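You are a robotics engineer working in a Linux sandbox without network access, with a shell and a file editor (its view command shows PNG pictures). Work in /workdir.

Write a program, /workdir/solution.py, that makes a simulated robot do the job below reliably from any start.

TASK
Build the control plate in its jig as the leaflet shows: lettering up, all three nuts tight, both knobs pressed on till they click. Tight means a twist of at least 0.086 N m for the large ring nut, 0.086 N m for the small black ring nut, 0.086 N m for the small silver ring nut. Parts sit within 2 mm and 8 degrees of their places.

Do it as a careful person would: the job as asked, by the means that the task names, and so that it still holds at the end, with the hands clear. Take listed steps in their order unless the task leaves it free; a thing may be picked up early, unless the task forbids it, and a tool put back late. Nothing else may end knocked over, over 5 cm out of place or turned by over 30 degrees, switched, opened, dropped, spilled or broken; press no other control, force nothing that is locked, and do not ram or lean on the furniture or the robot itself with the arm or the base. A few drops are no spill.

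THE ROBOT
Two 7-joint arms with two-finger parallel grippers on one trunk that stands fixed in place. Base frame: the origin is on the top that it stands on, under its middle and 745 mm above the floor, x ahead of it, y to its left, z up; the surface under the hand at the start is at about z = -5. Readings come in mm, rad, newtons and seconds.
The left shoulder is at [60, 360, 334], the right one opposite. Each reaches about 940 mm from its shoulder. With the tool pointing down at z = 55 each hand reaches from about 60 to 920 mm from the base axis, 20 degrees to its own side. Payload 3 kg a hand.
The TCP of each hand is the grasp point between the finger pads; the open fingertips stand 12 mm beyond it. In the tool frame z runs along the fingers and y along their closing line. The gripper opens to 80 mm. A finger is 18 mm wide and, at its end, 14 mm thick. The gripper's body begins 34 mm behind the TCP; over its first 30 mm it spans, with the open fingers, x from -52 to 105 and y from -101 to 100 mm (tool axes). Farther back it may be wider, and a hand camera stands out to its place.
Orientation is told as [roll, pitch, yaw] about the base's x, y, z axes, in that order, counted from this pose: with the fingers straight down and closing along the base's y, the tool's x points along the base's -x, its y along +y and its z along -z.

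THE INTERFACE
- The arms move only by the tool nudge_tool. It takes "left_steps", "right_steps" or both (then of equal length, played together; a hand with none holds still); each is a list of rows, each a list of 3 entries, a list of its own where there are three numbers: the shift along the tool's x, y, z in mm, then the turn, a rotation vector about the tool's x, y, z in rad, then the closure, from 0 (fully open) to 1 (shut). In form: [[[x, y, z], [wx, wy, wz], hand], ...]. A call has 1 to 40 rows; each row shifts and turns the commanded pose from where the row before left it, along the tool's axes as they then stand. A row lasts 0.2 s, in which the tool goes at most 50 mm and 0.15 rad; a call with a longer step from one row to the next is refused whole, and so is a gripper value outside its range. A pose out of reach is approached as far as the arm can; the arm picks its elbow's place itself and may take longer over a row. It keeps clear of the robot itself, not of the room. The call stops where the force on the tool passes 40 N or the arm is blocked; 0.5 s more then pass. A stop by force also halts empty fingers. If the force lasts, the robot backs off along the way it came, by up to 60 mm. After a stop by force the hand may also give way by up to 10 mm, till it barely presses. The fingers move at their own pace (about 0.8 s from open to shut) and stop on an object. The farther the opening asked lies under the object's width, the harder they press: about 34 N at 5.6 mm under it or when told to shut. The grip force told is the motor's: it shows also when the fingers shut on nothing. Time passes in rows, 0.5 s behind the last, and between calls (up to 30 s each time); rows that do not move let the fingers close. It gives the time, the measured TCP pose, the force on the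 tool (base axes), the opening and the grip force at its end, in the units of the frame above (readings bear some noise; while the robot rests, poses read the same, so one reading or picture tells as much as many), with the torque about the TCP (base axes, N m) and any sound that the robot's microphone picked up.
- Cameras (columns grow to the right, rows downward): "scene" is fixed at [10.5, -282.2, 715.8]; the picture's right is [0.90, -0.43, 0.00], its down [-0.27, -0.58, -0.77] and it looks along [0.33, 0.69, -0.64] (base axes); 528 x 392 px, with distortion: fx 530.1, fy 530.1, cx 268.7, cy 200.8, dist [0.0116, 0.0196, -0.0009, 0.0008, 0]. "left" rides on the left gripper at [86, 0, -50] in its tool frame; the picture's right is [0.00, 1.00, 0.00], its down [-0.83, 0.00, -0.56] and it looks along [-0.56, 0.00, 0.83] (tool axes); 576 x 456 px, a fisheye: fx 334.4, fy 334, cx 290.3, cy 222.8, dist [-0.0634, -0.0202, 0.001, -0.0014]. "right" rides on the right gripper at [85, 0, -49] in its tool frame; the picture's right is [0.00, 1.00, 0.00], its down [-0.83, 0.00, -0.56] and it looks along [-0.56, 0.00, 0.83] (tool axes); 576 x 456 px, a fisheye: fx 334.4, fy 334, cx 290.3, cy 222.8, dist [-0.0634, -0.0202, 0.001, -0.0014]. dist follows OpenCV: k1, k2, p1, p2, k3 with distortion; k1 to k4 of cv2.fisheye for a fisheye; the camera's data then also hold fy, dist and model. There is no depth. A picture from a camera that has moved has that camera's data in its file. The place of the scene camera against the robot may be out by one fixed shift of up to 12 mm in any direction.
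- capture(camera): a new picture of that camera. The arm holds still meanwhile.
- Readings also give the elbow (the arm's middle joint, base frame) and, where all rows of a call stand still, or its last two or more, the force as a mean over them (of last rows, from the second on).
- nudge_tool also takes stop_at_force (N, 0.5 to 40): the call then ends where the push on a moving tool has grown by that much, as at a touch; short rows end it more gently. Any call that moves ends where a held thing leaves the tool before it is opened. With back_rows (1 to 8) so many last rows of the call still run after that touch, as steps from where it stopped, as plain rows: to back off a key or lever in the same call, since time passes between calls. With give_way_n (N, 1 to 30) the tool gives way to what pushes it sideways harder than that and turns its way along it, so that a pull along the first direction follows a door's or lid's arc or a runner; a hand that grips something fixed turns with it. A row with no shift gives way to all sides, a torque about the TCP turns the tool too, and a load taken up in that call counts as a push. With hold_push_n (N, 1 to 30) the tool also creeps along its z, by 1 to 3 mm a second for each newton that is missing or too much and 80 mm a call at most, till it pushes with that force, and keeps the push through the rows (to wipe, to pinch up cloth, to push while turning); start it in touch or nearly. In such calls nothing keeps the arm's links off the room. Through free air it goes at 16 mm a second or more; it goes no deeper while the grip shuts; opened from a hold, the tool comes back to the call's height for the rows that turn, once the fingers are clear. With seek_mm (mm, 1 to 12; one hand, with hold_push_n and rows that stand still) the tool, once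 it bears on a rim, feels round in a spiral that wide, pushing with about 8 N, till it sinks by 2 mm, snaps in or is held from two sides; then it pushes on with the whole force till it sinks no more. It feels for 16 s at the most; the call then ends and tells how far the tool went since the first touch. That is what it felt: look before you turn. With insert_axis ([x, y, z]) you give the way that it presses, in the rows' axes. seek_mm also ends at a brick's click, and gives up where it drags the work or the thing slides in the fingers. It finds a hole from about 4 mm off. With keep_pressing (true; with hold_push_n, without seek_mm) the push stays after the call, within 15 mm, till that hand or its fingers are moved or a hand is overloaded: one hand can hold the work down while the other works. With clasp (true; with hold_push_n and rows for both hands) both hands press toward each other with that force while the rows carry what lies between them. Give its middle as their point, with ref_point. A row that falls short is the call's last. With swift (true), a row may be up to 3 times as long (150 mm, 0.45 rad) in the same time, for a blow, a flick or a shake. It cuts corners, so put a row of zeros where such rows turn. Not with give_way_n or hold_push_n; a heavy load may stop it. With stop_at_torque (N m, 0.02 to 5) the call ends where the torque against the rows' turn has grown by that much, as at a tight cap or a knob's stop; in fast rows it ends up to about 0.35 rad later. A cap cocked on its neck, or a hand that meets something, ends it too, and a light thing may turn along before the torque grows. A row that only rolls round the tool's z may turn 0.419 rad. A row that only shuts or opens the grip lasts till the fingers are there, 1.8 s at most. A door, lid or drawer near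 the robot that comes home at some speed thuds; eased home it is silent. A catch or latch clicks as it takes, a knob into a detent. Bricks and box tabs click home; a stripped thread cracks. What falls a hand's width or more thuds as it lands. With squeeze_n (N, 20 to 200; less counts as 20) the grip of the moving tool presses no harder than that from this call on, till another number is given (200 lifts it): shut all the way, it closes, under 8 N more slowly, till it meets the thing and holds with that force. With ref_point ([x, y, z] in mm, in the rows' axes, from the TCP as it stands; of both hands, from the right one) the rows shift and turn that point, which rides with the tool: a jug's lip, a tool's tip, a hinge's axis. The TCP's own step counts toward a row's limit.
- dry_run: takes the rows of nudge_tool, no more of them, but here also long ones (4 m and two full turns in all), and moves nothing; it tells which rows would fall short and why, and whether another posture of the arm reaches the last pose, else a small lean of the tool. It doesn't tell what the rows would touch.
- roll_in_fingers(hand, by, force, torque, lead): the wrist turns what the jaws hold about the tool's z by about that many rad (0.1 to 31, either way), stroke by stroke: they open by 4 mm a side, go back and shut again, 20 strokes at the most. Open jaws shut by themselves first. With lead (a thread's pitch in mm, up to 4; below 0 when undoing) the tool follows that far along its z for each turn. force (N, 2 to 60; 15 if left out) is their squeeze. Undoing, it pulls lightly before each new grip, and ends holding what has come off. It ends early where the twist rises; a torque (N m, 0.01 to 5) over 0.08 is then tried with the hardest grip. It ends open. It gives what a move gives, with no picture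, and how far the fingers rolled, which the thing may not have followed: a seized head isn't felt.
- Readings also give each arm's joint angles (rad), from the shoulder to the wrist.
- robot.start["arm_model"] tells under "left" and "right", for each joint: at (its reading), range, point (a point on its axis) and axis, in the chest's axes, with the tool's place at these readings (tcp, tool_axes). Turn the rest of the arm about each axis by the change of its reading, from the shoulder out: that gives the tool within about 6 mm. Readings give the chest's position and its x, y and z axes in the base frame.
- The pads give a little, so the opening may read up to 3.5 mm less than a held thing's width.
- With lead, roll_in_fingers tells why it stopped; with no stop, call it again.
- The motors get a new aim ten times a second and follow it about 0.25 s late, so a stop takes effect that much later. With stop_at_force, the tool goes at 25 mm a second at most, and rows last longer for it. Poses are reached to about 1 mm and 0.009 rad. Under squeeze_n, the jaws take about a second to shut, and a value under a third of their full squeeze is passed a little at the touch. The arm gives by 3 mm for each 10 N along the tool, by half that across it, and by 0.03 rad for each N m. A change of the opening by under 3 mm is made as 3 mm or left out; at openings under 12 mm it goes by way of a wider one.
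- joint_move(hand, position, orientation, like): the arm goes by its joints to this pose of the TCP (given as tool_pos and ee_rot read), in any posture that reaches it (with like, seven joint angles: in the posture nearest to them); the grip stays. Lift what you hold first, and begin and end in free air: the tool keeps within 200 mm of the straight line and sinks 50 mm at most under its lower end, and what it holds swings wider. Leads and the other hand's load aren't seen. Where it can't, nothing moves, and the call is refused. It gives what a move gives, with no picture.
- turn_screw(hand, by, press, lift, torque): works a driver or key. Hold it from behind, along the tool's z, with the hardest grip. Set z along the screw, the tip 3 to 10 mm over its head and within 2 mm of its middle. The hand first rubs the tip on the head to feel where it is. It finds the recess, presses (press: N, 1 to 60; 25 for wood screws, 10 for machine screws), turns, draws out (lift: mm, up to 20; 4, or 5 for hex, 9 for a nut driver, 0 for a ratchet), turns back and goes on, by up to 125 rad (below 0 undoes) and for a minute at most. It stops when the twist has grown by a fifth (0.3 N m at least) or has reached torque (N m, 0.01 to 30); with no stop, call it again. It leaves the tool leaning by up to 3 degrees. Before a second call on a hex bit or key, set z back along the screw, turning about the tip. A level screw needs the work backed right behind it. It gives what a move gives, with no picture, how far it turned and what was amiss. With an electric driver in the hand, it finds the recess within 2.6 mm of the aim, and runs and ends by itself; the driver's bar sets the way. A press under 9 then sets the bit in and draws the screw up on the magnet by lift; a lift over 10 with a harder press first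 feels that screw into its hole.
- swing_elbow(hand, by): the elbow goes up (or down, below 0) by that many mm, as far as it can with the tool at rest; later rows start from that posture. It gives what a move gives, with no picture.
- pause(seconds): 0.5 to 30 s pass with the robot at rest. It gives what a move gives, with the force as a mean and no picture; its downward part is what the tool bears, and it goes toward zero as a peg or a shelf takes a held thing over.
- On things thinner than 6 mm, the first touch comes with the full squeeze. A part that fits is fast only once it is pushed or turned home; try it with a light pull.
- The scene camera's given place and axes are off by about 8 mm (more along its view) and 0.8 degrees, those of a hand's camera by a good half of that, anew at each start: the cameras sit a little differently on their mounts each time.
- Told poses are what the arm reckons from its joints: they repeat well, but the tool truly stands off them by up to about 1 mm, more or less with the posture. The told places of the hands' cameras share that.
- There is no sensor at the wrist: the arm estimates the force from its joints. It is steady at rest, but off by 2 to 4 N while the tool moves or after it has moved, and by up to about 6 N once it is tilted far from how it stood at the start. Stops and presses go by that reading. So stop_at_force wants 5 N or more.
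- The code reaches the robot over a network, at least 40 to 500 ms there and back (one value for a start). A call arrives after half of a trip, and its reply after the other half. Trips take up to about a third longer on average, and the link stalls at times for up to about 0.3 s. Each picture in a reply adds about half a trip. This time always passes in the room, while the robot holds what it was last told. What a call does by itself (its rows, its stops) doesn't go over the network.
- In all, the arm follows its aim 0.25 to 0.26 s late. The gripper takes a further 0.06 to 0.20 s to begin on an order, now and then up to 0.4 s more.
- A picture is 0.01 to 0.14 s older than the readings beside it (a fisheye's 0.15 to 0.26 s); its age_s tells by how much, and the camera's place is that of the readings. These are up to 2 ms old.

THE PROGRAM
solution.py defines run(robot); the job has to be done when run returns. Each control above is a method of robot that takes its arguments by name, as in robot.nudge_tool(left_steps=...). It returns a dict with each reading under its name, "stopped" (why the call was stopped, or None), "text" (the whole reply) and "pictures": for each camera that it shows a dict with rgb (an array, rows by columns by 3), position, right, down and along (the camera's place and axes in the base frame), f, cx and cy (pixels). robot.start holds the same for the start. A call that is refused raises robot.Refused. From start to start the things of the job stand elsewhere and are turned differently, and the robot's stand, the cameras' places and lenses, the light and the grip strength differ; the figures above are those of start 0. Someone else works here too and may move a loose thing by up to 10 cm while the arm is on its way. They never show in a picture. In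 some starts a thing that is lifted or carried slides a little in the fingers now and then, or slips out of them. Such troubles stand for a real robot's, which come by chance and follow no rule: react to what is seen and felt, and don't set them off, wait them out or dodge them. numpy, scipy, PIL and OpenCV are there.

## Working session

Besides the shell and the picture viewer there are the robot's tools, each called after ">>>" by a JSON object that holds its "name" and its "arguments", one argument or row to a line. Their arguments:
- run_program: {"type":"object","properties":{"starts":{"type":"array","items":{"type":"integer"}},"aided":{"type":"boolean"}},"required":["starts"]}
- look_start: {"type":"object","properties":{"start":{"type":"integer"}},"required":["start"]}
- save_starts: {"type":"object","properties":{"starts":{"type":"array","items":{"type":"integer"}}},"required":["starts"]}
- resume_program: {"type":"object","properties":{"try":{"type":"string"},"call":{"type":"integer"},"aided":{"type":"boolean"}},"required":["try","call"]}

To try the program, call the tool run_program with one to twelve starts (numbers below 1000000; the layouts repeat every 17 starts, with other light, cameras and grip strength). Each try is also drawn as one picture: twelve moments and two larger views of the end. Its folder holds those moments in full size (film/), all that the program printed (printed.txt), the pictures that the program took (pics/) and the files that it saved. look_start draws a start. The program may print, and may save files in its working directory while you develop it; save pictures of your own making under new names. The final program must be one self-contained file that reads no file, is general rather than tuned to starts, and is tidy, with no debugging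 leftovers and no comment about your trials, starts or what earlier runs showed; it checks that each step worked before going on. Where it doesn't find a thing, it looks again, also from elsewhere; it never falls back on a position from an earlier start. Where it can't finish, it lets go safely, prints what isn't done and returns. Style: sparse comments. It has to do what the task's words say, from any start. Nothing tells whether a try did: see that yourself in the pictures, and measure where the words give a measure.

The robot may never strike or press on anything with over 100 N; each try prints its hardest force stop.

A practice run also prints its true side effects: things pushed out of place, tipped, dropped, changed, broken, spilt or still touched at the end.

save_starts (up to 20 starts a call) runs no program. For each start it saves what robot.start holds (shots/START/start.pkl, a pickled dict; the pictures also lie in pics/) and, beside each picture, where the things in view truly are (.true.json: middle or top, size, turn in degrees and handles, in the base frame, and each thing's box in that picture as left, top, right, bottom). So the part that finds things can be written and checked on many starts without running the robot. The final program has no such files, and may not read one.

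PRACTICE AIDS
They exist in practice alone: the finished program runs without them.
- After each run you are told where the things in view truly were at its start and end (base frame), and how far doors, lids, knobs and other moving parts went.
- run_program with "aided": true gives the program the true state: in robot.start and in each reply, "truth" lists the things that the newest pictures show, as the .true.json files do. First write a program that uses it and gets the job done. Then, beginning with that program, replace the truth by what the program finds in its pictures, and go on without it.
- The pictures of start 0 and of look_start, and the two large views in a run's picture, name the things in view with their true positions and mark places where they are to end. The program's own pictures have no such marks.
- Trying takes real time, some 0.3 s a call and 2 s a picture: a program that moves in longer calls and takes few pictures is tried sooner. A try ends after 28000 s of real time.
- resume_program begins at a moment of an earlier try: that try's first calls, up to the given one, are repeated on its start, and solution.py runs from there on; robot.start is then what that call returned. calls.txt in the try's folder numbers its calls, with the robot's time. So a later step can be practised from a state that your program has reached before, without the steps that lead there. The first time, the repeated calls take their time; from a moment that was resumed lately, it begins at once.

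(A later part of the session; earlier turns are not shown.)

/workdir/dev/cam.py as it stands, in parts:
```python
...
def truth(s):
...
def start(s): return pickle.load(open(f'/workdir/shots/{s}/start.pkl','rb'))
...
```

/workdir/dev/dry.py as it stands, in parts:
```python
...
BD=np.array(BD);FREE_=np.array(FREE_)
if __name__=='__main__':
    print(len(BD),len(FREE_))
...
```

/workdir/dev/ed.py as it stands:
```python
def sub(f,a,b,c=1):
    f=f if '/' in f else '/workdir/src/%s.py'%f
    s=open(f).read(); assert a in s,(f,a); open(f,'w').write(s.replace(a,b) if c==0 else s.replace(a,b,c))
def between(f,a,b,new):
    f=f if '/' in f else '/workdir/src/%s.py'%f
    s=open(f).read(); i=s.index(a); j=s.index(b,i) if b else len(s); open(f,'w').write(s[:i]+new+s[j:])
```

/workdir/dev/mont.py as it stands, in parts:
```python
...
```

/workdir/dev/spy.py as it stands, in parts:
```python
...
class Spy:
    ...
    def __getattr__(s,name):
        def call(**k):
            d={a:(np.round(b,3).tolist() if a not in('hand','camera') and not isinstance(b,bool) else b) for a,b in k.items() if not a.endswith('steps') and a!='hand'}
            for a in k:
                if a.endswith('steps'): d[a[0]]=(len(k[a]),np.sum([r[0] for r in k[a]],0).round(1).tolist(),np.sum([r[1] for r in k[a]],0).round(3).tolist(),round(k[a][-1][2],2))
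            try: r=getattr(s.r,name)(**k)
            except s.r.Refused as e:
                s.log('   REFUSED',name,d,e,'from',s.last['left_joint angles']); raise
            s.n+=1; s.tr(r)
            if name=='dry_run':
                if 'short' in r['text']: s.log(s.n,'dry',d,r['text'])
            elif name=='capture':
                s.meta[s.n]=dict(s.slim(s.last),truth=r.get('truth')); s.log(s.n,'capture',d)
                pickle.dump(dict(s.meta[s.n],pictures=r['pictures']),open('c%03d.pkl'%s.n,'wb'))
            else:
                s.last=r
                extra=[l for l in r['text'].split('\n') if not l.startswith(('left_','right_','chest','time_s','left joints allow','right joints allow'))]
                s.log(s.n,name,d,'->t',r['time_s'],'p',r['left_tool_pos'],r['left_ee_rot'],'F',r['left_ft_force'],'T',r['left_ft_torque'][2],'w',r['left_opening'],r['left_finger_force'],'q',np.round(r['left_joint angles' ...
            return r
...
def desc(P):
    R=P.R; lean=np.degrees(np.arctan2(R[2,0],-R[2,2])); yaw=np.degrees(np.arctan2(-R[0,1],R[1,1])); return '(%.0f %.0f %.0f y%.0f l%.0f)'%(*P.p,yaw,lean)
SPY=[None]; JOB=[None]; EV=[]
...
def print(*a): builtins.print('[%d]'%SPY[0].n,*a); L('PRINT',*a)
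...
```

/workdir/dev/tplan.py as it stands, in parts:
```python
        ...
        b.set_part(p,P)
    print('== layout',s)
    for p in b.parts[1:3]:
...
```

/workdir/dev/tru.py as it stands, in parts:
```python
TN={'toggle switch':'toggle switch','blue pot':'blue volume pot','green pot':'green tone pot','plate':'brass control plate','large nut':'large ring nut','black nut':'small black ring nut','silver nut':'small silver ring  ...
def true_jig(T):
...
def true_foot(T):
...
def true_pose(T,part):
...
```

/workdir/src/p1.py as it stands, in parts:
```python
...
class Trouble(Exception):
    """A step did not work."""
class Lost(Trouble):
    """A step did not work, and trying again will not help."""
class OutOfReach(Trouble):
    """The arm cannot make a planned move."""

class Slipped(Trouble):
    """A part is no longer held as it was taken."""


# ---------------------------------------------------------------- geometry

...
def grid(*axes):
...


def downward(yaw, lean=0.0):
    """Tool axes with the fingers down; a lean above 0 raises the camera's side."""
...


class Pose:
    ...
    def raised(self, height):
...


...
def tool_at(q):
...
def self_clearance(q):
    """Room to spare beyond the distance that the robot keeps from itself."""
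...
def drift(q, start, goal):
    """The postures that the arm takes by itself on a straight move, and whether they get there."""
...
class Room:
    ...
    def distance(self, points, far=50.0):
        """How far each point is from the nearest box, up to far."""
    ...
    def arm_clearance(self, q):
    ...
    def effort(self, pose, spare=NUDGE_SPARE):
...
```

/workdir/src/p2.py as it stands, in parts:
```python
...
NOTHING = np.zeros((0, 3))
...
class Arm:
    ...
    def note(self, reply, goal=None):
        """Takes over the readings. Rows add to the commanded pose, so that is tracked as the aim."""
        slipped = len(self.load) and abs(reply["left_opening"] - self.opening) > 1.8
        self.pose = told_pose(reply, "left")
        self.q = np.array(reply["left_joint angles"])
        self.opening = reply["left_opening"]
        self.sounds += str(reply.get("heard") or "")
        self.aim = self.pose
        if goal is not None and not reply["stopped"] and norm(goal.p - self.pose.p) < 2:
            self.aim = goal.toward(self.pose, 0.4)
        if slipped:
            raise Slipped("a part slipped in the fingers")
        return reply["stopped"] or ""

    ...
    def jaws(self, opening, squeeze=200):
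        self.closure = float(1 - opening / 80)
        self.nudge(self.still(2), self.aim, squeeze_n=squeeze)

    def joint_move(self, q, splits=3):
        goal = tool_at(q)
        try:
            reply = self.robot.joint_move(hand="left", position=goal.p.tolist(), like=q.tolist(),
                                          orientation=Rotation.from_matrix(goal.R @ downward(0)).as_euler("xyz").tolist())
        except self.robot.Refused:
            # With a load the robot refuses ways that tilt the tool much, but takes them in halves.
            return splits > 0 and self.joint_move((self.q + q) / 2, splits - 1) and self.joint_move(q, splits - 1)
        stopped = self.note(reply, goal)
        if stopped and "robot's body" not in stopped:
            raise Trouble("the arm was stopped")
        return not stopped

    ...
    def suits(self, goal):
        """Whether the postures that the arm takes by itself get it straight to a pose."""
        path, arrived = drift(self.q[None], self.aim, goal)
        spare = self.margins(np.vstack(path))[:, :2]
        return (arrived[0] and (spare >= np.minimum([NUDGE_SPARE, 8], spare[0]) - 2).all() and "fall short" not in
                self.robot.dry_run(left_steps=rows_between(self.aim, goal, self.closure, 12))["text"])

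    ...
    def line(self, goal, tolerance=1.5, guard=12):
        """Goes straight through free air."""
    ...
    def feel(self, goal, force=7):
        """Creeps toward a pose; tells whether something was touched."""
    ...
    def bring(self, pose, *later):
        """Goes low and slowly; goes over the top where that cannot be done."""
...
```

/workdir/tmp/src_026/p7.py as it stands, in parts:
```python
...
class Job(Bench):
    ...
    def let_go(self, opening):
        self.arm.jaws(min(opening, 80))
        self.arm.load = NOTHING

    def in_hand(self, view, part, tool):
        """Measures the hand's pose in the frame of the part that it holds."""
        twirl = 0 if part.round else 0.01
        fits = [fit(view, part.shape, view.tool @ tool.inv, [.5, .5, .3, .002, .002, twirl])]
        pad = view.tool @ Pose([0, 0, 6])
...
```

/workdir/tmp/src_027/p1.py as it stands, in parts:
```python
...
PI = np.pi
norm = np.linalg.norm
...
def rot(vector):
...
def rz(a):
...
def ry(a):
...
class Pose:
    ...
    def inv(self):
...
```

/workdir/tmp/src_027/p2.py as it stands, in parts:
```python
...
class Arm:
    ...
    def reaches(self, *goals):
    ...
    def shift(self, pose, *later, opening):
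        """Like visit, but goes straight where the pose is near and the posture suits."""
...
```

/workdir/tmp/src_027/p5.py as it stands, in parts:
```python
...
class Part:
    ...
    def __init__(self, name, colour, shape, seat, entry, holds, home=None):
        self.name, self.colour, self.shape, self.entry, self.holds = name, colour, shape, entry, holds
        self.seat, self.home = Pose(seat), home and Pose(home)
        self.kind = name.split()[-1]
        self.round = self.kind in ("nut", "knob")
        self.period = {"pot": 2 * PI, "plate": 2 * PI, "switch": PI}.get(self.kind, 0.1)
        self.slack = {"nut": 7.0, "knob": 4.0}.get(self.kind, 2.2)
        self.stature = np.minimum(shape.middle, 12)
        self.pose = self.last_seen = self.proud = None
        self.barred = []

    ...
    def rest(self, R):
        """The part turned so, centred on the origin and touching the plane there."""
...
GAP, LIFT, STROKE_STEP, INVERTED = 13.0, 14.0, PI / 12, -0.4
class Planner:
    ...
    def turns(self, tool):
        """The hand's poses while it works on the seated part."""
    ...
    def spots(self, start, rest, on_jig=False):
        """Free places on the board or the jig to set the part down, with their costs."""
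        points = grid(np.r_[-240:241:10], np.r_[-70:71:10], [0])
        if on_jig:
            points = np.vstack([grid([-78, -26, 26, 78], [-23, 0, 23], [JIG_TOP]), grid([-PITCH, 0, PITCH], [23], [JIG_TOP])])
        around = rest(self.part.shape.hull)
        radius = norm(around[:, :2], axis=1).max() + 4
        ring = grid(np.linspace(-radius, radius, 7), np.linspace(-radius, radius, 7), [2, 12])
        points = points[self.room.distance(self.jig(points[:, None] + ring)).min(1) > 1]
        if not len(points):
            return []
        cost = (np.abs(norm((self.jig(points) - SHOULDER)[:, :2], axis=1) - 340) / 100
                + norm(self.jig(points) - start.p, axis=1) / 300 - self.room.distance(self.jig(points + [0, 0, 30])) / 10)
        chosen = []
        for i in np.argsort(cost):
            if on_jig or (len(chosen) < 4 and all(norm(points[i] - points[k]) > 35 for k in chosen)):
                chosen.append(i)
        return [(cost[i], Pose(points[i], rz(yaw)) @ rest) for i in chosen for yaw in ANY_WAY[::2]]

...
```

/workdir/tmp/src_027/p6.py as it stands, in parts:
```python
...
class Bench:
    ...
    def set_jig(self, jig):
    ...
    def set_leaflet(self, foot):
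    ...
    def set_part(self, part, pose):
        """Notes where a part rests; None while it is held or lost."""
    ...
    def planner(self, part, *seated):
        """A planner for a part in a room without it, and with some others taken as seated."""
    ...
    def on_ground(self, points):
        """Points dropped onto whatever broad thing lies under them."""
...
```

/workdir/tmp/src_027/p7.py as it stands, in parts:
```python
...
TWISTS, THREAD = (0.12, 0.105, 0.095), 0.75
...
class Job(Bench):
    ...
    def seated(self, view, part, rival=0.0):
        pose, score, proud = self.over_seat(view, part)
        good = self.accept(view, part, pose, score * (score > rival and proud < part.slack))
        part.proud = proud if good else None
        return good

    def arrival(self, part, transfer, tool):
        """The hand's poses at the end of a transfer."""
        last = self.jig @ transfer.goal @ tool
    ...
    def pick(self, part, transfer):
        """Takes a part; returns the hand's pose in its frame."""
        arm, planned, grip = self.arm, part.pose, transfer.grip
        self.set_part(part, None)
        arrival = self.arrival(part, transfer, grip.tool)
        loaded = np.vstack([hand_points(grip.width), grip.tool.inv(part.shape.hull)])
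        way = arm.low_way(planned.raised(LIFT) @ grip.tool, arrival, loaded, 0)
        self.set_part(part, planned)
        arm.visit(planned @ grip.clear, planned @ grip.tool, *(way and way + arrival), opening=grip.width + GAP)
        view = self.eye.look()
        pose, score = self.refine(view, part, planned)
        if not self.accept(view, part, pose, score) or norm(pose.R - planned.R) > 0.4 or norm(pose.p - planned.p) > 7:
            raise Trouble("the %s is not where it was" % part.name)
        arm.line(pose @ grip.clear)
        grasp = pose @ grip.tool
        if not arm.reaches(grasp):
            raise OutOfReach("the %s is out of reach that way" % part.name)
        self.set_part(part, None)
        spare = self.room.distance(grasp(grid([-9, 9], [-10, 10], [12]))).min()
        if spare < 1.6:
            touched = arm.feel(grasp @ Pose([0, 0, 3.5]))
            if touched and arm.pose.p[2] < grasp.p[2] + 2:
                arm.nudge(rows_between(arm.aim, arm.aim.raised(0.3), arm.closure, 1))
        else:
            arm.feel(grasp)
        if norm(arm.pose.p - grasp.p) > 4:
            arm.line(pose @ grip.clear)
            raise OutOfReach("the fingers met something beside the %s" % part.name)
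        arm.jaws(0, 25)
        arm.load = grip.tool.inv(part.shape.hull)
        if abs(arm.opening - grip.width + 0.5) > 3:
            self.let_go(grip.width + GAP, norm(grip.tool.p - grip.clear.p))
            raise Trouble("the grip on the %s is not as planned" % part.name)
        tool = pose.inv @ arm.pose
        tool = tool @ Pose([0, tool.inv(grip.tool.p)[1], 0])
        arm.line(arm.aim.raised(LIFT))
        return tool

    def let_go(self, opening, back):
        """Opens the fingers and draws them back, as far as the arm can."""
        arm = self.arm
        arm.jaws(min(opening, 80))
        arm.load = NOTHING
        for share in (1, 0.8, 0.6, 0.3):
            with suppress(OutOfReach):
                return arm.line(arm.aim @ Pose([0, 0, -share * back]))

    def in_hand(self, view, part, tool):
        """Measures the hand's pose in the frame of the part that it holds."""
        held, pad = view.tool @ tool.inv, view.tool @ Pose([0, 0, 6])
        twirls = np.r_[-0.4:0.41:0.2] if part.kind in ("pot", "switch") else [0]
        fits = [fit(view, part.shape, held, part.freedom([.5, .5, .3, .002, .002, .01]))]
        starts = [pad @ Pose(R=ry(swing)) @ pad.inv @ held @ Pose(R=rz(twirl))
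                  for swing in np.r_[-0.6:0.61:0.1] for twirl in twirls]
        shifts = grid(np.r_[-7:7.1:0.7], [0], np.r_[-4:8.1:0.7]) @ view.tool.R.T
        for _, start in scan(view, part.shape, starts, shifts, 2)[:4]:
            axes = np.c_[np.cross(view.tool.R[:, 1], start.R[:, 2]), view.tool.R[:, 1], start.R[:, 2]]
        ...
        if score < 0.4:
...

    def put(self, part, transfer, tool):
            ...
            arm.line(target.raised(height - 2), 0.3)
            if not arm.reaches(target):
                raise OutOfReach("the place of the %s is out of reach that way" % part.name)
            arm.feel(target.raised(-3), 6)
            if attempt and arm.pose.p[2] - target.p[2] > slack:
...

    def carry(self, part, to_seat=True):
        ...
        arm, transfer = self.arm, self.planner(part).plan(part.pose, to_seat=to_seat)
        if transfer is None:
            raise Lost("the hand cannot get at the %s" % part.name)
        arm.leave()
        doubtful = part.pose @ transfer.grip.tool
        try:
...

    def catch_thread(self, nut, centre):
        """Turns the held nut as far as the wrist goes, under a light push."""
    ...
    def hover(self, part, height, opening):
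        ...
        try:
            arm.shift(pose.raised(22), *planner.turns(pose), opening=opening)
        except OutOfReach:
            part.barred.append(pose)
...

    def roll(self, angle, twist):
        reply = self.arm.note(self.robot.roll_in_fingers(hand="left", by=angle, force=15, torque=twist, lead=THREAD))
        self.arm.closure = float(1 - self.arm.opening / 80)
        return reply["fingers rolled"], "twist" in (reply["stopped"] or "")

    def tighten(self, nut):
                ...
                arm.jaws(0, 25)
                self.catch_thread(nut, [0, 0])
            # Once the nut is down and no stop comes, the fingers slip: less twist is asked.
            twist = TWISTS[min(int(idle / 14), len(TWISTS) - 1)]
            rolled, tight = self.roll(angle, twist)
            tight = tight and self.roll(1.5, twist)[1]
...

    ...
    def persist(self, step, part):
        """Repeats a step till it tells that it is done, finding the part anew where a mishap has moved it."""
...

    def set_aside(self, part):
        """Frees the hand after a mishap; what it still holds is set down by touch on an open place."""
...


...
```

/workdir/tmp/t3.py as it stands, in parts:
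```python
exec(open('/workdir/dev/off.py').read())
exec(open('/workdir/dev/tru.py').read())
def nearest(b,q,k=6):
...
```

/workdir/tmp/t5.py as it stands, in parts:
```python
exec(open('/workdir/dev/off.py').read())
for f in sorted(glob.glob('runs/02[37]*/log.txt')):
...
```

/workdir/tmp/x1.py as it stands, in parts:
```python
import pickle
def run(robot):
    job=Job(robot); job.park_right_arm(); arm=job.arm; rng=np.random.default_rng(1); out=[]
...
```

```bash
cd /workdir && python3 - <<'E'
exec(open('dev/ed.py').read())
sub('p1','''

class Slipped(Trouble):
    """A part is no longer held as it was taken."""
''','')
sub('p2','raise Slipped(','raise Trouble(')
sub('p5','.get(self.kind, 2.2)','.get(self.kind, 3.2)')
sub('p5','''        points = points[self.room.distance(self.jig(points[:, None] + ring)).min(1) > 1]
''','''        points = points[self.room.distance(self.jig(points[:, None] + ring)).min(1) > 1]
        if rest.R[2] @ start.R[2] > 0.99:
            points = points[norm(self.jig(points) - start(self.part.shape.middle), axis=1) > 40]
''')
sub('p7','''        part.proud = proud if good else None
        return good
''','''        part.proud = proud if good else None
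        if good:
            self.room.place(part, self.jig @ part.seat)
        return good
''')
sub('p7','arrival, loaded, 0)','arrival, loaded)')
sub('p7','''        if not arm.reaches(grasp):
            raise OutOfReach("the %s is out of reach that way" % part.name)
''','')
sub('p7','''        arm.load = grip.tool.inv(part.shape.hull)
''','''        arm.load, arm.taken_at = grip.tool.inv(part.shape.hull), arm.pose
''')
between('p7','''        arm = self.arm
        arm.jaws(min(opening, 80))''','    def in_hand','''        self.arm.load = NOTHING
        self.arm.jaws(min(opening, 80))
        with suppress(OutOfReach):
            self.arm.line(self.arm.aim @ Pose([0, 0, -back]))

''')
sub('p7','''            if not arm.reaches(target):
                raise OutOfReach("the place of the %s is out of reach that way" % part.name)
''','')
sub('p7','''            arm.shift(pose.raised(22), *planner.turns(pose), opening=opening)
''','''            arm.jaws(opening)
            arm.bring(pose.raised(22), *planner.turns(pose))
''')
sub('p7','''        reply = self.arm.note(self.robot.roll_in_fingers(hand="left", by=angle, force=15, torque=twist, lead=THREAD))
        self.arm.closure = float(1 - self.arm.opening / 80)
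        return reply["fingers rolled"], "twist" in (reply["stopped"] or "")
''','''        reply = self.robot.roll_in_fingers(hand="left", by=angle, force=15, torque=twist, lead=THREAD)
        self.arm.closure = float(1 - reply["left_opening"] / 80)
        return reply["fingers rolled"], "twist" in self.arm.note(reply)
''')
sub('p7','''                self.catch_thread(nut, [0, 0])
''','''                self.catch_thread(nut, [0, 0])
                arm.jaws(width + GAP)
                arm.line(Pose(arm.aim.p, pose.R))
''')
sub('p7','''        if transfer is None:
            raise Lost("the hand cannot get at the %s" % part.name)
''','''        if transfer is None:
            barred, part.barred = part.barred, []
            raise (Trouble if barred else Lost)("the hand cannot get at the %s" % part.name)
''')
between('p7','    def set_aside','def run(robot)','''    def havens(self, part):
        """Poses from which the load may be lowered: where it was taken, and over open places."""
        arm, poses = self.arm, []
        places = self.jig(grid(np.r_[-200:261:20], np.r_[-60:61:15], [0]))
        costs = norm(places - arm.aim.p, axis=1) / 60 - self.room.distance(places + [0, 0, 70], 70.0)
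        for place, R in product(places[np.argsort(costs)[:8]], (arm.aim.R, arm.taken_at.R)):
            held = arm.load @ R.T
            poses.append(Pose(place - np.r_[(held.min(0) + held.max(0))[:2] / 2, (arm.points @ R[2]).min() - 10], R))
        poses, back = sorted(poses, key=lambda p: self.room.effort(p) + norm(p.R - arm.aim.R))[:6:2], [arm.taken_at.raised(36)]
        return back + poses if part.kind == "plate" or norm((arm.aim.p - back[0].p)[:2]) < 5 else poses + back

    def set_aside(self, part):
        """Frees the hand after a mishap; what it still holds, perhaps lower than before, is set down by touch."""
        arm, load = self.arm, self.arm.load
        arm.load = NOTHING
        arm.jaws(0, 25)
        arm.load = np.vstack([load, load - 25 * arm.pose.R[2]])
        for pose in self.havens(part):
            with suppress(Trouble):
                if arm.opening > 2:
                    arm.bring(pose)
                    arm.feel(pose.raised(-46))
                break
        part.last_seen = self.on_ground(arm.pose.p)
        self.let_go(arm.opening + GAP, 30)


''')
E
cat dev/tru.py | head -20; cat dev/cam.py | head -30
```

```text
TN={'toggle switch':'toggle switch','blue pot':'blue volume pot','green pot':'green tone pot','plate':'brass control plate','large nut':'large ring nut','black nut':'small black ring nut','silver nut':'small silver ring nut','black knob':'black dome knob','cream knob':'cream dome knob'}
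def true_jig(T):
    j=T['alloy jig']; return Pose([*j['centre'][:2],j['foot_top_z'][0]],rz(np.radians(j['yaw'])))
def true_foot(T):
    l=T['control plate leaflet']; return Pose([*l['centre'][:2],l['foot_top_z'][0]],rz(np.radians(l['yaw'])))@Pose([0,-97,0])
def true_pose(T,part):
    t=T[TN[part.name]]; P=Pose([*t['centre'][:2],t['foot_top_z'][0]],rz(np.radians(t['yaw'])))
    return P@Pose([0,3.2,0]) if part.kind=='pot' else P
import numpy as np,cv2,json,pickle
class Cam:
    def __init__(s,pic):
        s.rgb=pic.get('rgb'); s.p=np.array(pic['position'],float); s.R=np.array([pic['right'],pic['down'],pic['along']],float).T
        s.f=np.array([pic['f'],pic.get('fy',pic['f'])]); s.c=np.array([pic['cx'],pic['cy']]); s.k=np.array(pic['dist']); s.fish=pic['model']=='fisheye'
    def proj(s,X):
        v=(np.asarray(X,float)-s.p)@s.R; k=s.k
        if s.fish:
            r=np.hypot(v[...,0],v[...,1])+1e-9; t=np.arctan2(r,v[...,2]); t2=t*t
            return v[...,:2]*(t*(1+t2*(k[0]+t2*(k[1]+t2*(k[2]+t2*k[3]))))/r)[...,None]*s.f+s.c
        x=v[...,:2]/v[...,2:]; r2=(x**2).sum(-1,keepdims=True)
        return x*(1+k[0]*r2+k[1]*r2*r2)*s.f+s.c
    def ray(s,uv):
        x=(np.asarray(uv,float)-s.c)/s.f; d=np.linalg.norm(x,axis=-1,keepdims=True)+1e-9; k=s.k; t=d.copy()
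        if s.fish:
            for i in range(20): t2=t*t; t=d/(1+t2*(k[0]+t2*(k[1]+t2*(k[2]+t2*k[3]))))
            v=np.concatenate([x/d*np.sin(t),np.cos(t)],-1)
        else:
            for i in range(20): t=d/(1+k[0]*t*t+k[1]*t**4)
            v=np.concatenate([x/d*t,np.ones_like(t)],-1); v/=np.linalg.norm(v,axis=-1,keepdims=True)
        return v@s.R.T
    def hit(s,uv,z):
        r=s.ray(uv); return s.p+r*((z-s.p[2])/r[...,2:])
def truth(s):
    T={}
    for c in ['scene','left','right']:
        for t in json.load(open(f'/workdir/shots/{s}/pics/000_{c}.true.json'))['things']: T[t['name']]=t
    return T
def start(s): return pickle.load(open(f'/workdir/shots/{s}/start.pkl','rb'))
def pic(f,cam=None):
```

```bash
cd /workdir && cat > dev/fake.py <<'E'
import os; os.environ['OMP_NUM_THREADS']='1'; os.environ['OPENBLAS_NUM_THREADS']='1'
exec(open('/workdir/dev/off.py').read())
from cam import truth,start
exec(open('/workdir/dev/tru.py').read())
def desc(P):
    R=P.R; lean=np.degrees(np.arctan2(R[2,0],-R[2,2])); yaw=np.degrees(np.arctan2(-R[0,1],R[1,1])); return '(%.0f %.0f %.0f y%.0f l%.0f)'%(*P.p,yaw,lean)
V=int(os.environ.get('V',0))
class Fake:
    class Refused(Exception): pass
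    def __init__(s,q):
        s.q=np.array(q); s.w=80.; s.hold=0; s.heard=''; s.reset(); s.start=s.reply()
    def reset(s): s.n=dict(N=0,J=0,Jrad=0,JL=0); s.worst=np.array([99.,99.])
    def reply(s,stopped=None):
        P=tool_at(s.q); h,s.heard=s.heard,''
        return {'left_tool_pos':P.p,'left_ee_rot':Rotation.from_matrix(P.R@downward(0)).as_euler('xyz'),'left_joint angles':s.q,'left_opening':s.w,'stopped':stopped,'heard':h}
    def sim(s,rows):
        a=b=tool_at(s.q)
        for r in rows: b=b@Pose(r[0],rot(r[1]))
        return drift(s.q[None],a,b)
    def dry_run(s,left_steps): return {'text':'ok' if s.sim(left_steps)[1][0] else 'fall short'}
    def track(s,Q): s.worst=np.minimum(s.worst,[self_clearance(Q).min(),s.room.arm_clearance(Q).min()])
    def nudge_tool(s,left_steps,stop_at_force=None,hold_push_n=0,**k):
        rows=left_steps[:-3] if stop_at_force==6 and s.job.goalz is not None and (tool_at(s.sim(left_steps)[0][-1][0]).p[2]<s.job.goalz+1) else left_steps
        p,ok=s.sim(rows); s.q=p[-1][0]; s.track(np.vstack(p)); s.n['N']+=1
        s.w=max(80*(1-left_steps[-1][2]),s.hold if k.get('squeeze_n',25)==25 and left_steps[-1][2]==1 and s.w>1 else 0)
        if hold_push_n>10: s.heard='snap'
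        if V: print('  N',desc(tool_at(s.q)),s.q.round(2),self_clearance(s.q[None]).round())
        return s.reply('touch' if rows is not left_steps else None)
    def joint_move(s,like,**k):
        d=np.abs(s.q-like).max(); s.track(np.linspace(s.q,like,9)); s.q=np.array(like); s.n['J']+=1; s.n['Jrad']+=d; s.n['JL']+=d*(len(s.job.arm.load)>0)
        if V: print('  J',desc(tool_at(s.q)),s.q.round(2),self_clearance(s.q[None]).round())
        return s.reply()
    def roll_in_fingers(s,by,**k):
        r=min(by,s.left); s.left-=r; return dict(s.reply('twist' if r<by else None),**{'fingers rolled':r})
class E_:
    def __init__(s,robot,arm): s.arm=arm
    def look(s): v=copy(s); v.tool=s.arm.pose; return v
Eye=E_
class FJ(Job):
    goalz=None
    def refine(s,v,part,pose): return pose,1
    def accept(s,v,part,pose,score,enough=None): s.set_part(part,pose); return True
    def in_hand(s,v,part,tool): return tool
    def refit_jig(s,*a): return s.jig
    def over_seat(s,v,part):
        pr=s.robot.left/2/PI*.75 if part.kind=='nut' else 0; return (s.jig@part.seat).raised(pr),1,pr
    def search(s,part): s.set_part(part,s.was)
    def pick(s,part,t):
        s.was=part.pose; s.robot.hold=t.grip.width-.5; s.robot.left=38; s.txt+=' | %.0f %s>%s%s'%(t.grip.width,desc(part.pose@t.grip.tool),desc(s.jig@t.goal@t.grip.tool),'' if t.final else ' STAGE')
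        if V: print(s.txt)
        super().pick(part,t); s.goalz=(s.jig@t.goal@t.grip.tool).p[2]-3; return t.grip.tool
def make(n,seed=0):
    T=truth(n); rng=np.random.default_rng(seed); r=Fake(start(n)['left_joint angles']); b=FJ(r); r.room=b.room; r.job=b
    D=Pose(rng.uniform(-1,1,3)*[3,3,5]*(seed>0)); J=D@true_jig(T); b.set_jig(J); b.set_leaflet(D@true_foot(T))
    for p in b.parts:
        P=J@p.home if p.home else D@true_pose(T,p)
        if p.kind=='pot':
            P.p[2]=J.p[2]-(14 if P.p[2]<J.p[2]-7 else 0)
            if T[TN[p.name]]['tilt']>45: P=Pose([*T[TN[p.name]]['centre'][:2],P.p[2]],rz(.05 if n==5 else .3))@p.rest(ry(PI/2)@rz(0 if n==5 else PI))
        b.set_part(p,P)
    return b
def go(b,todo=None):
    r=b.robot
    for step,p in todo or [(b.secure,p) for p in b.parts[1:3]]+[(b.build,p) for p in b.parts]:
        t0=time.time(); r.reset(); b.txt=''
        try: b.persist(step,p)
        except Trouble as e: print('FAILED',e); b.set_part(p,b.jig@p.seat)
        if b.txt: print('%-13s %3.0fs N%d J%d %.1f L%.1f'%(p.name,time.time()-t0,*r.n.values()),r.worst.round(),b.txt,flush=True)
if __name__=='__main__':
    for a in sys.argv[1:]:
        print('== layout',a); go(make(*map(int,a.split('.'))))
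E
(timeout 560 python3 dev/fake.py 5 0 > tmp/f1.txt 2>&1 &) ; timeout 560 python3 dev/fake.py 7 1 > tmp/f2.txt 2>&1; sleep 5; cat tmp/f1.txt tmp/f2.txt
```

```text
== layout 5
toggle switch  14s N15 J1 1.2 L0.0 [28. 54.]  | 11 (165 616 49 y-38 l50)>(238 430 59 y-38 l50)
blue pot       27s N20 J13 3.8 L0.7 [-3. 54.]  | 18 (320 273 37 y-27 l-10)>(243 381 47 y-173 l-10)
green pot      61s N53 J23 10.3 L1.3 [-3. 23.]  | 8 (378 562 10 y3 l0)>(231 575 24 y-20 l0) STAGE | 8 (232 574 24 y160 l-15)>(274 328 66 y-53 l75) STAGE | 18 (271 332 56 y37 l-0)>(248 329 47 y-173 l0)
plate          14s N18 J8 2.5 L0.0 [-4. 45.]  | 36 (275 525 24 y97 l-20)>(249 321 52 y97 l-20)
large nut      24s N42 J10 3.6 L1.1 [-7. 54.]  | 18 (214 237 29 y172 l0)>(236 433 59 y-113 l0)
black nut      12s N39 J16 8.6 L3.6 [-2. 54.]  | 14 (221 185 29 y-98 l0)>(242 381 59 y-128 l0)
silver nut     15s N38 J11 5.7 L0.0 [-5. 54.]  | 14 (227 133 29 y-143 l0)>(248 329 59 y-143 l0)
Trying again: the arm finds no way to [242. 381. 105.].
Trying again: the arm finds no way to [242. 381. 105.].
Trying again: the arm finds no way to [242. 381. 105.].
Trying again: the arm finds no way to [242. 381. 105.].
Trying again: the arm finds no way to [242. 381. 105.].
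Trying again: the arm finds no way to [242. 381. 105.].
Trying again: the arm finds no way to [242. 381. 105.].
Trying again: the arm finds no way to [242. 381. 105.].
Trying again: the arm finds no way to [242. 381. 105.].
Trying again: the arm finds no way to [242. 381. 105.].
Trying again: the arm finds no way to [242. 381. 105.].
Trying again: the arm finds no way to [242. 381. 105.].
Trying again: the arm finds no way to [242. 381. 105.].
Trying again: the arm finds no way to [242. 381. 105.].
FAILED the black knob could not be fitted
black knob     81s N32 J6 1.7 L0.3 [ 0. 44.]  | 20 (303 218 31 y-158 l-10)>(243 381 68 y-158 l-10)
Trying again: the arm finds no way to [314. 161.  54.].
Trying again: the arm finds no way to [314. 163.  54.].
Trying again: the arm finds no way to [314. 162.  54.].
Trying again: the arm finds no way to [311. 157.  54.].
Trying again: the arm finds no way to [248. 329. 105.].
Trying again: the arm finds no way to [248. 329. 105.].
Trying again: the arm finds no way to [248. 329. 105.].
Trying again: the arm finds no way to [248. 329. 105.].
Trying again: the arm finds no way to [248. 329. 105.].
Trying again: the arm finds no way to [248. 329. 105.].
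Trying again: the arm finds no way to [248. 329. 105.].
Trying again: the arm finds no way to [248. 329. 105.].
Trying again: the arm finds no way to [248. 329. 105.].
Trying again: the arm finds no way to [248. 329. 105.].
FAILED the cream knob could not be fitted
cream knob     84s N27 J5 1.9 L0.4 [28. 54.]  | 20 (310 161 31 y172 l-10)>(249 329 68 y172 l-10) | 20 (310 162 31 y-158 l-10)>(249 330 68 y-158 l-10) | 20 (310 162 31 y-173 l-10)>(249 330 68 y-173 l-10) | 20 (310 161 31 y112 l-10)>(249 329 68 y142 l-10) | 20 (309 163 31 y-98 l-10)>(249 330 68 y-158 l-10)
== layout 0
toggle switch  11s N15 J4 2.1 L0.2 [18. 21.]  | 13 (275 625 37 y86 l0)>(312 429 47 y86 l0)
blue pot       13s N15 J5 1.8 L0.0 [ 1. 54.]  | 8 (220 370 48 y154 l-10)>(308 374 58 y71 l-10)
green pot      30s N14 J5 3.8 L2.6 [25. 35.]  | 18 (310 608 37 y112 l0)>(304 323 47 y-4 l0)
plate          18s N12 J4 3.6 L1.4 [25. 54.]  | 36 (373 580 23 y86 l0)>(309 385 51 y86 l0)
large nut      19s N41 J13 5.8 L0.1 [ 9. 54.]  | 18 (253 238 29 y-79 l0)>(312 427 59 y-79 l0)
black nut      19s N35 J8 3.9 L0.0 [13. 54.]  | 14 (250 187 29 y-64 l0)>(308 375 59 y-64 l0)
silver nut     22s N35 J11 6.9 L0.0 [25. 54.]  | 14 (246 135 29 y-169 l0)>(304 323 59 y-169 l0)
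black knob      7s N23 J5 3.1 L0.3 [36. 54.]  | 20 (336 203 31 y-64 l0)>(308 375 68 y-64 l0)
cream knob      8s N22 J4 1.6 L0.3 [37. 54.]  | 20 (332 147 31 y-34 l0)>(304 323 68 y-34 l0)
== layout 7
Trying again: the arm finds no way to [251. 439.  76.].
toggle switch  15s N23 J7 5.6 L1.2 [ 1. 23.]  | 11 (191 629 50 y78 l0)>(251 439 60 y78 l0) | 11 (193 628 53 y-42 l40)>(253 438 63 y-42 l40)
Trying again: the arm finds no way to [122. 509.  62.].
Trying again: the hand cannot get at the blue pot.
Trying again: the arm finds no way to [122. 509.  62.].
Trying again: the hand cannot get at the blue pot.
Trying again: the arm finds no way to [122. 509.  62.].
Trying again: the hand cannot get at the blue pot.
Trying again: the arm finds no way to [122. 509.  62.].
Trying again: the hand cannot get at the blue pot.
Trying again: the arm finds no way to [122. 509.  62.].
Trying again: the hand cannot get at the blue pot.
Trying again: the arm finds no way to [122. 509.  62.].
Trying again: the hand cannot get at the blue pot.
Trying again: the arm finds no way to [122. 509.  62.].
Trying again: the hand cannot get at the blue pot.
FAILED the blue pot could not be fitted
blue pot      157s N2 J0 0.0 L0.0 [45. 54.]  | 8 (122 509 36 y-134 l0)>(254 387 60 y63 l0) | 8 (122 509 36 y-134 l0)>(254 387 60 y63 l0) | 8 (122 509 36 y-134 l0)>(254 387 60 y63 l0) | 8 (122 509 36 y-134 l0)>(254 387 60 y63 l0) | 8 (122 509 36 y-134 l0)>(254 387 60 y63 l0) | 8 (122 509 36 y-134 l0)>(254 387 60 y63 l0) | 8 (122 509 36 y-134 l0)>(254 387 60 y63 l0)
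green pot      43s N31 J21 10.4 L4.5 [-2. 54.]  | 8 (139 241 38 y103 l-20)>(265 149 52 y123 l-20) STAGE | 18 (267 147 40 y3 l0)>(257 335 50 y-177 l0)
Trying again: the arm finds no way to [291. 642.  46.].
plate          29s N16 J11 6.7 L3.5 [-2. 29.]  | 36 (291 642 26 y93 l0)>(251 441 54 y93 l0) | 36 (291 655 27 y93 l-10)>(250 454 54 y93 l-10)
large nut      25s N48 J10 3.1 L0.5 [-3. 30.]  | 18 (216 245 32 y168 l0)>(251 439 62 y-87 l0)
black nut      20s N44 J17 6.7 L0.3 [ 1. 54.]  | 14 (219 193 32 y-102 l0)>(254 387 62 y-117 l0)
silver nut     15s N39 J7 1.3 L0.0 [-5. 54.]  | 14 (222 141 32 y-147 l0)>(257 335 62 y-132 l0)
Trying again: the arm finds no way to [308. 218.  57.].
black knob     13s N25 J8 3.0 L0.8 [-2. 54.]  | 20 (304 219 34 y168 l-10)>(255 387 71 y168 l-10) | 20 (303 220 34 y-87 l-10)>(255 388 71 y-147 l-10)
Trying again: the arm finds no way to [307. 159.  57.].
Trying again: the arm finds no way to [311. 162.  57.].
cream knob     20s N24 J9 2.7 L0.4 [-1. 54.]  | 20 (306 162 34 y108 l-10)>(257 334 71 y138 l-10) | 20 (307 163 34 y168 l-10)>(258 335 71 y168 l-10) | 20 (306 164 34 y-87 l-10)>(258 336 71 y-147 l-10)
== layout 1
toggle switch   5s N11 J3 1.7 L0.6 [14. 54.]  | 11 (209 582 52 y-42 l40)>(269 392 62 y-42 l40)
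blue pot       14s N19 J1 0.6 L0.0 [ 5. 26.]  | 8 (139 517 38 y17 l40)>(271 340 62 y-42 l40)
green pot      28s N16 J4 2.4 L0.2 [54. 54.]  | 18 (351 296 39 y-77 l0)>(273 289 49 y-177 l0)
plate          13s N15 J9 5.4 L0.0 [12. 34.]  | 36 (312 498 25 y93 l0)>(272 297 53 y93 l0)
large nut      20s N45 J17 6.2 L0.3 [-5. 54.]  | 18 (232 199 31 y-87 l0)>(267 393 61 y-117 l0)
black nut      19s N39 J7 1.4 L0.1 [-6. 54.]  | 14 (235 147 31 y-147 l0)>(270 341 61 y-132 l0)
silver nut     21s N38 J7 1.4 L0.0 [10. 54.]  | 14 (238 95 31 y-162 l0)>(273 289 61 y-147 l0)
black knob      8s N23 J4 0.9 L0.1 [15. 54.]  | 20 (319 173 33 y-147 l0)>(270 341 70 y-147 l0)
cream knob      8s N22 J6 1.7 L0.4 [15. 54.]  | 20 (322 117 33 y-177 l0)>(273 289 70 y-177 l0)
```

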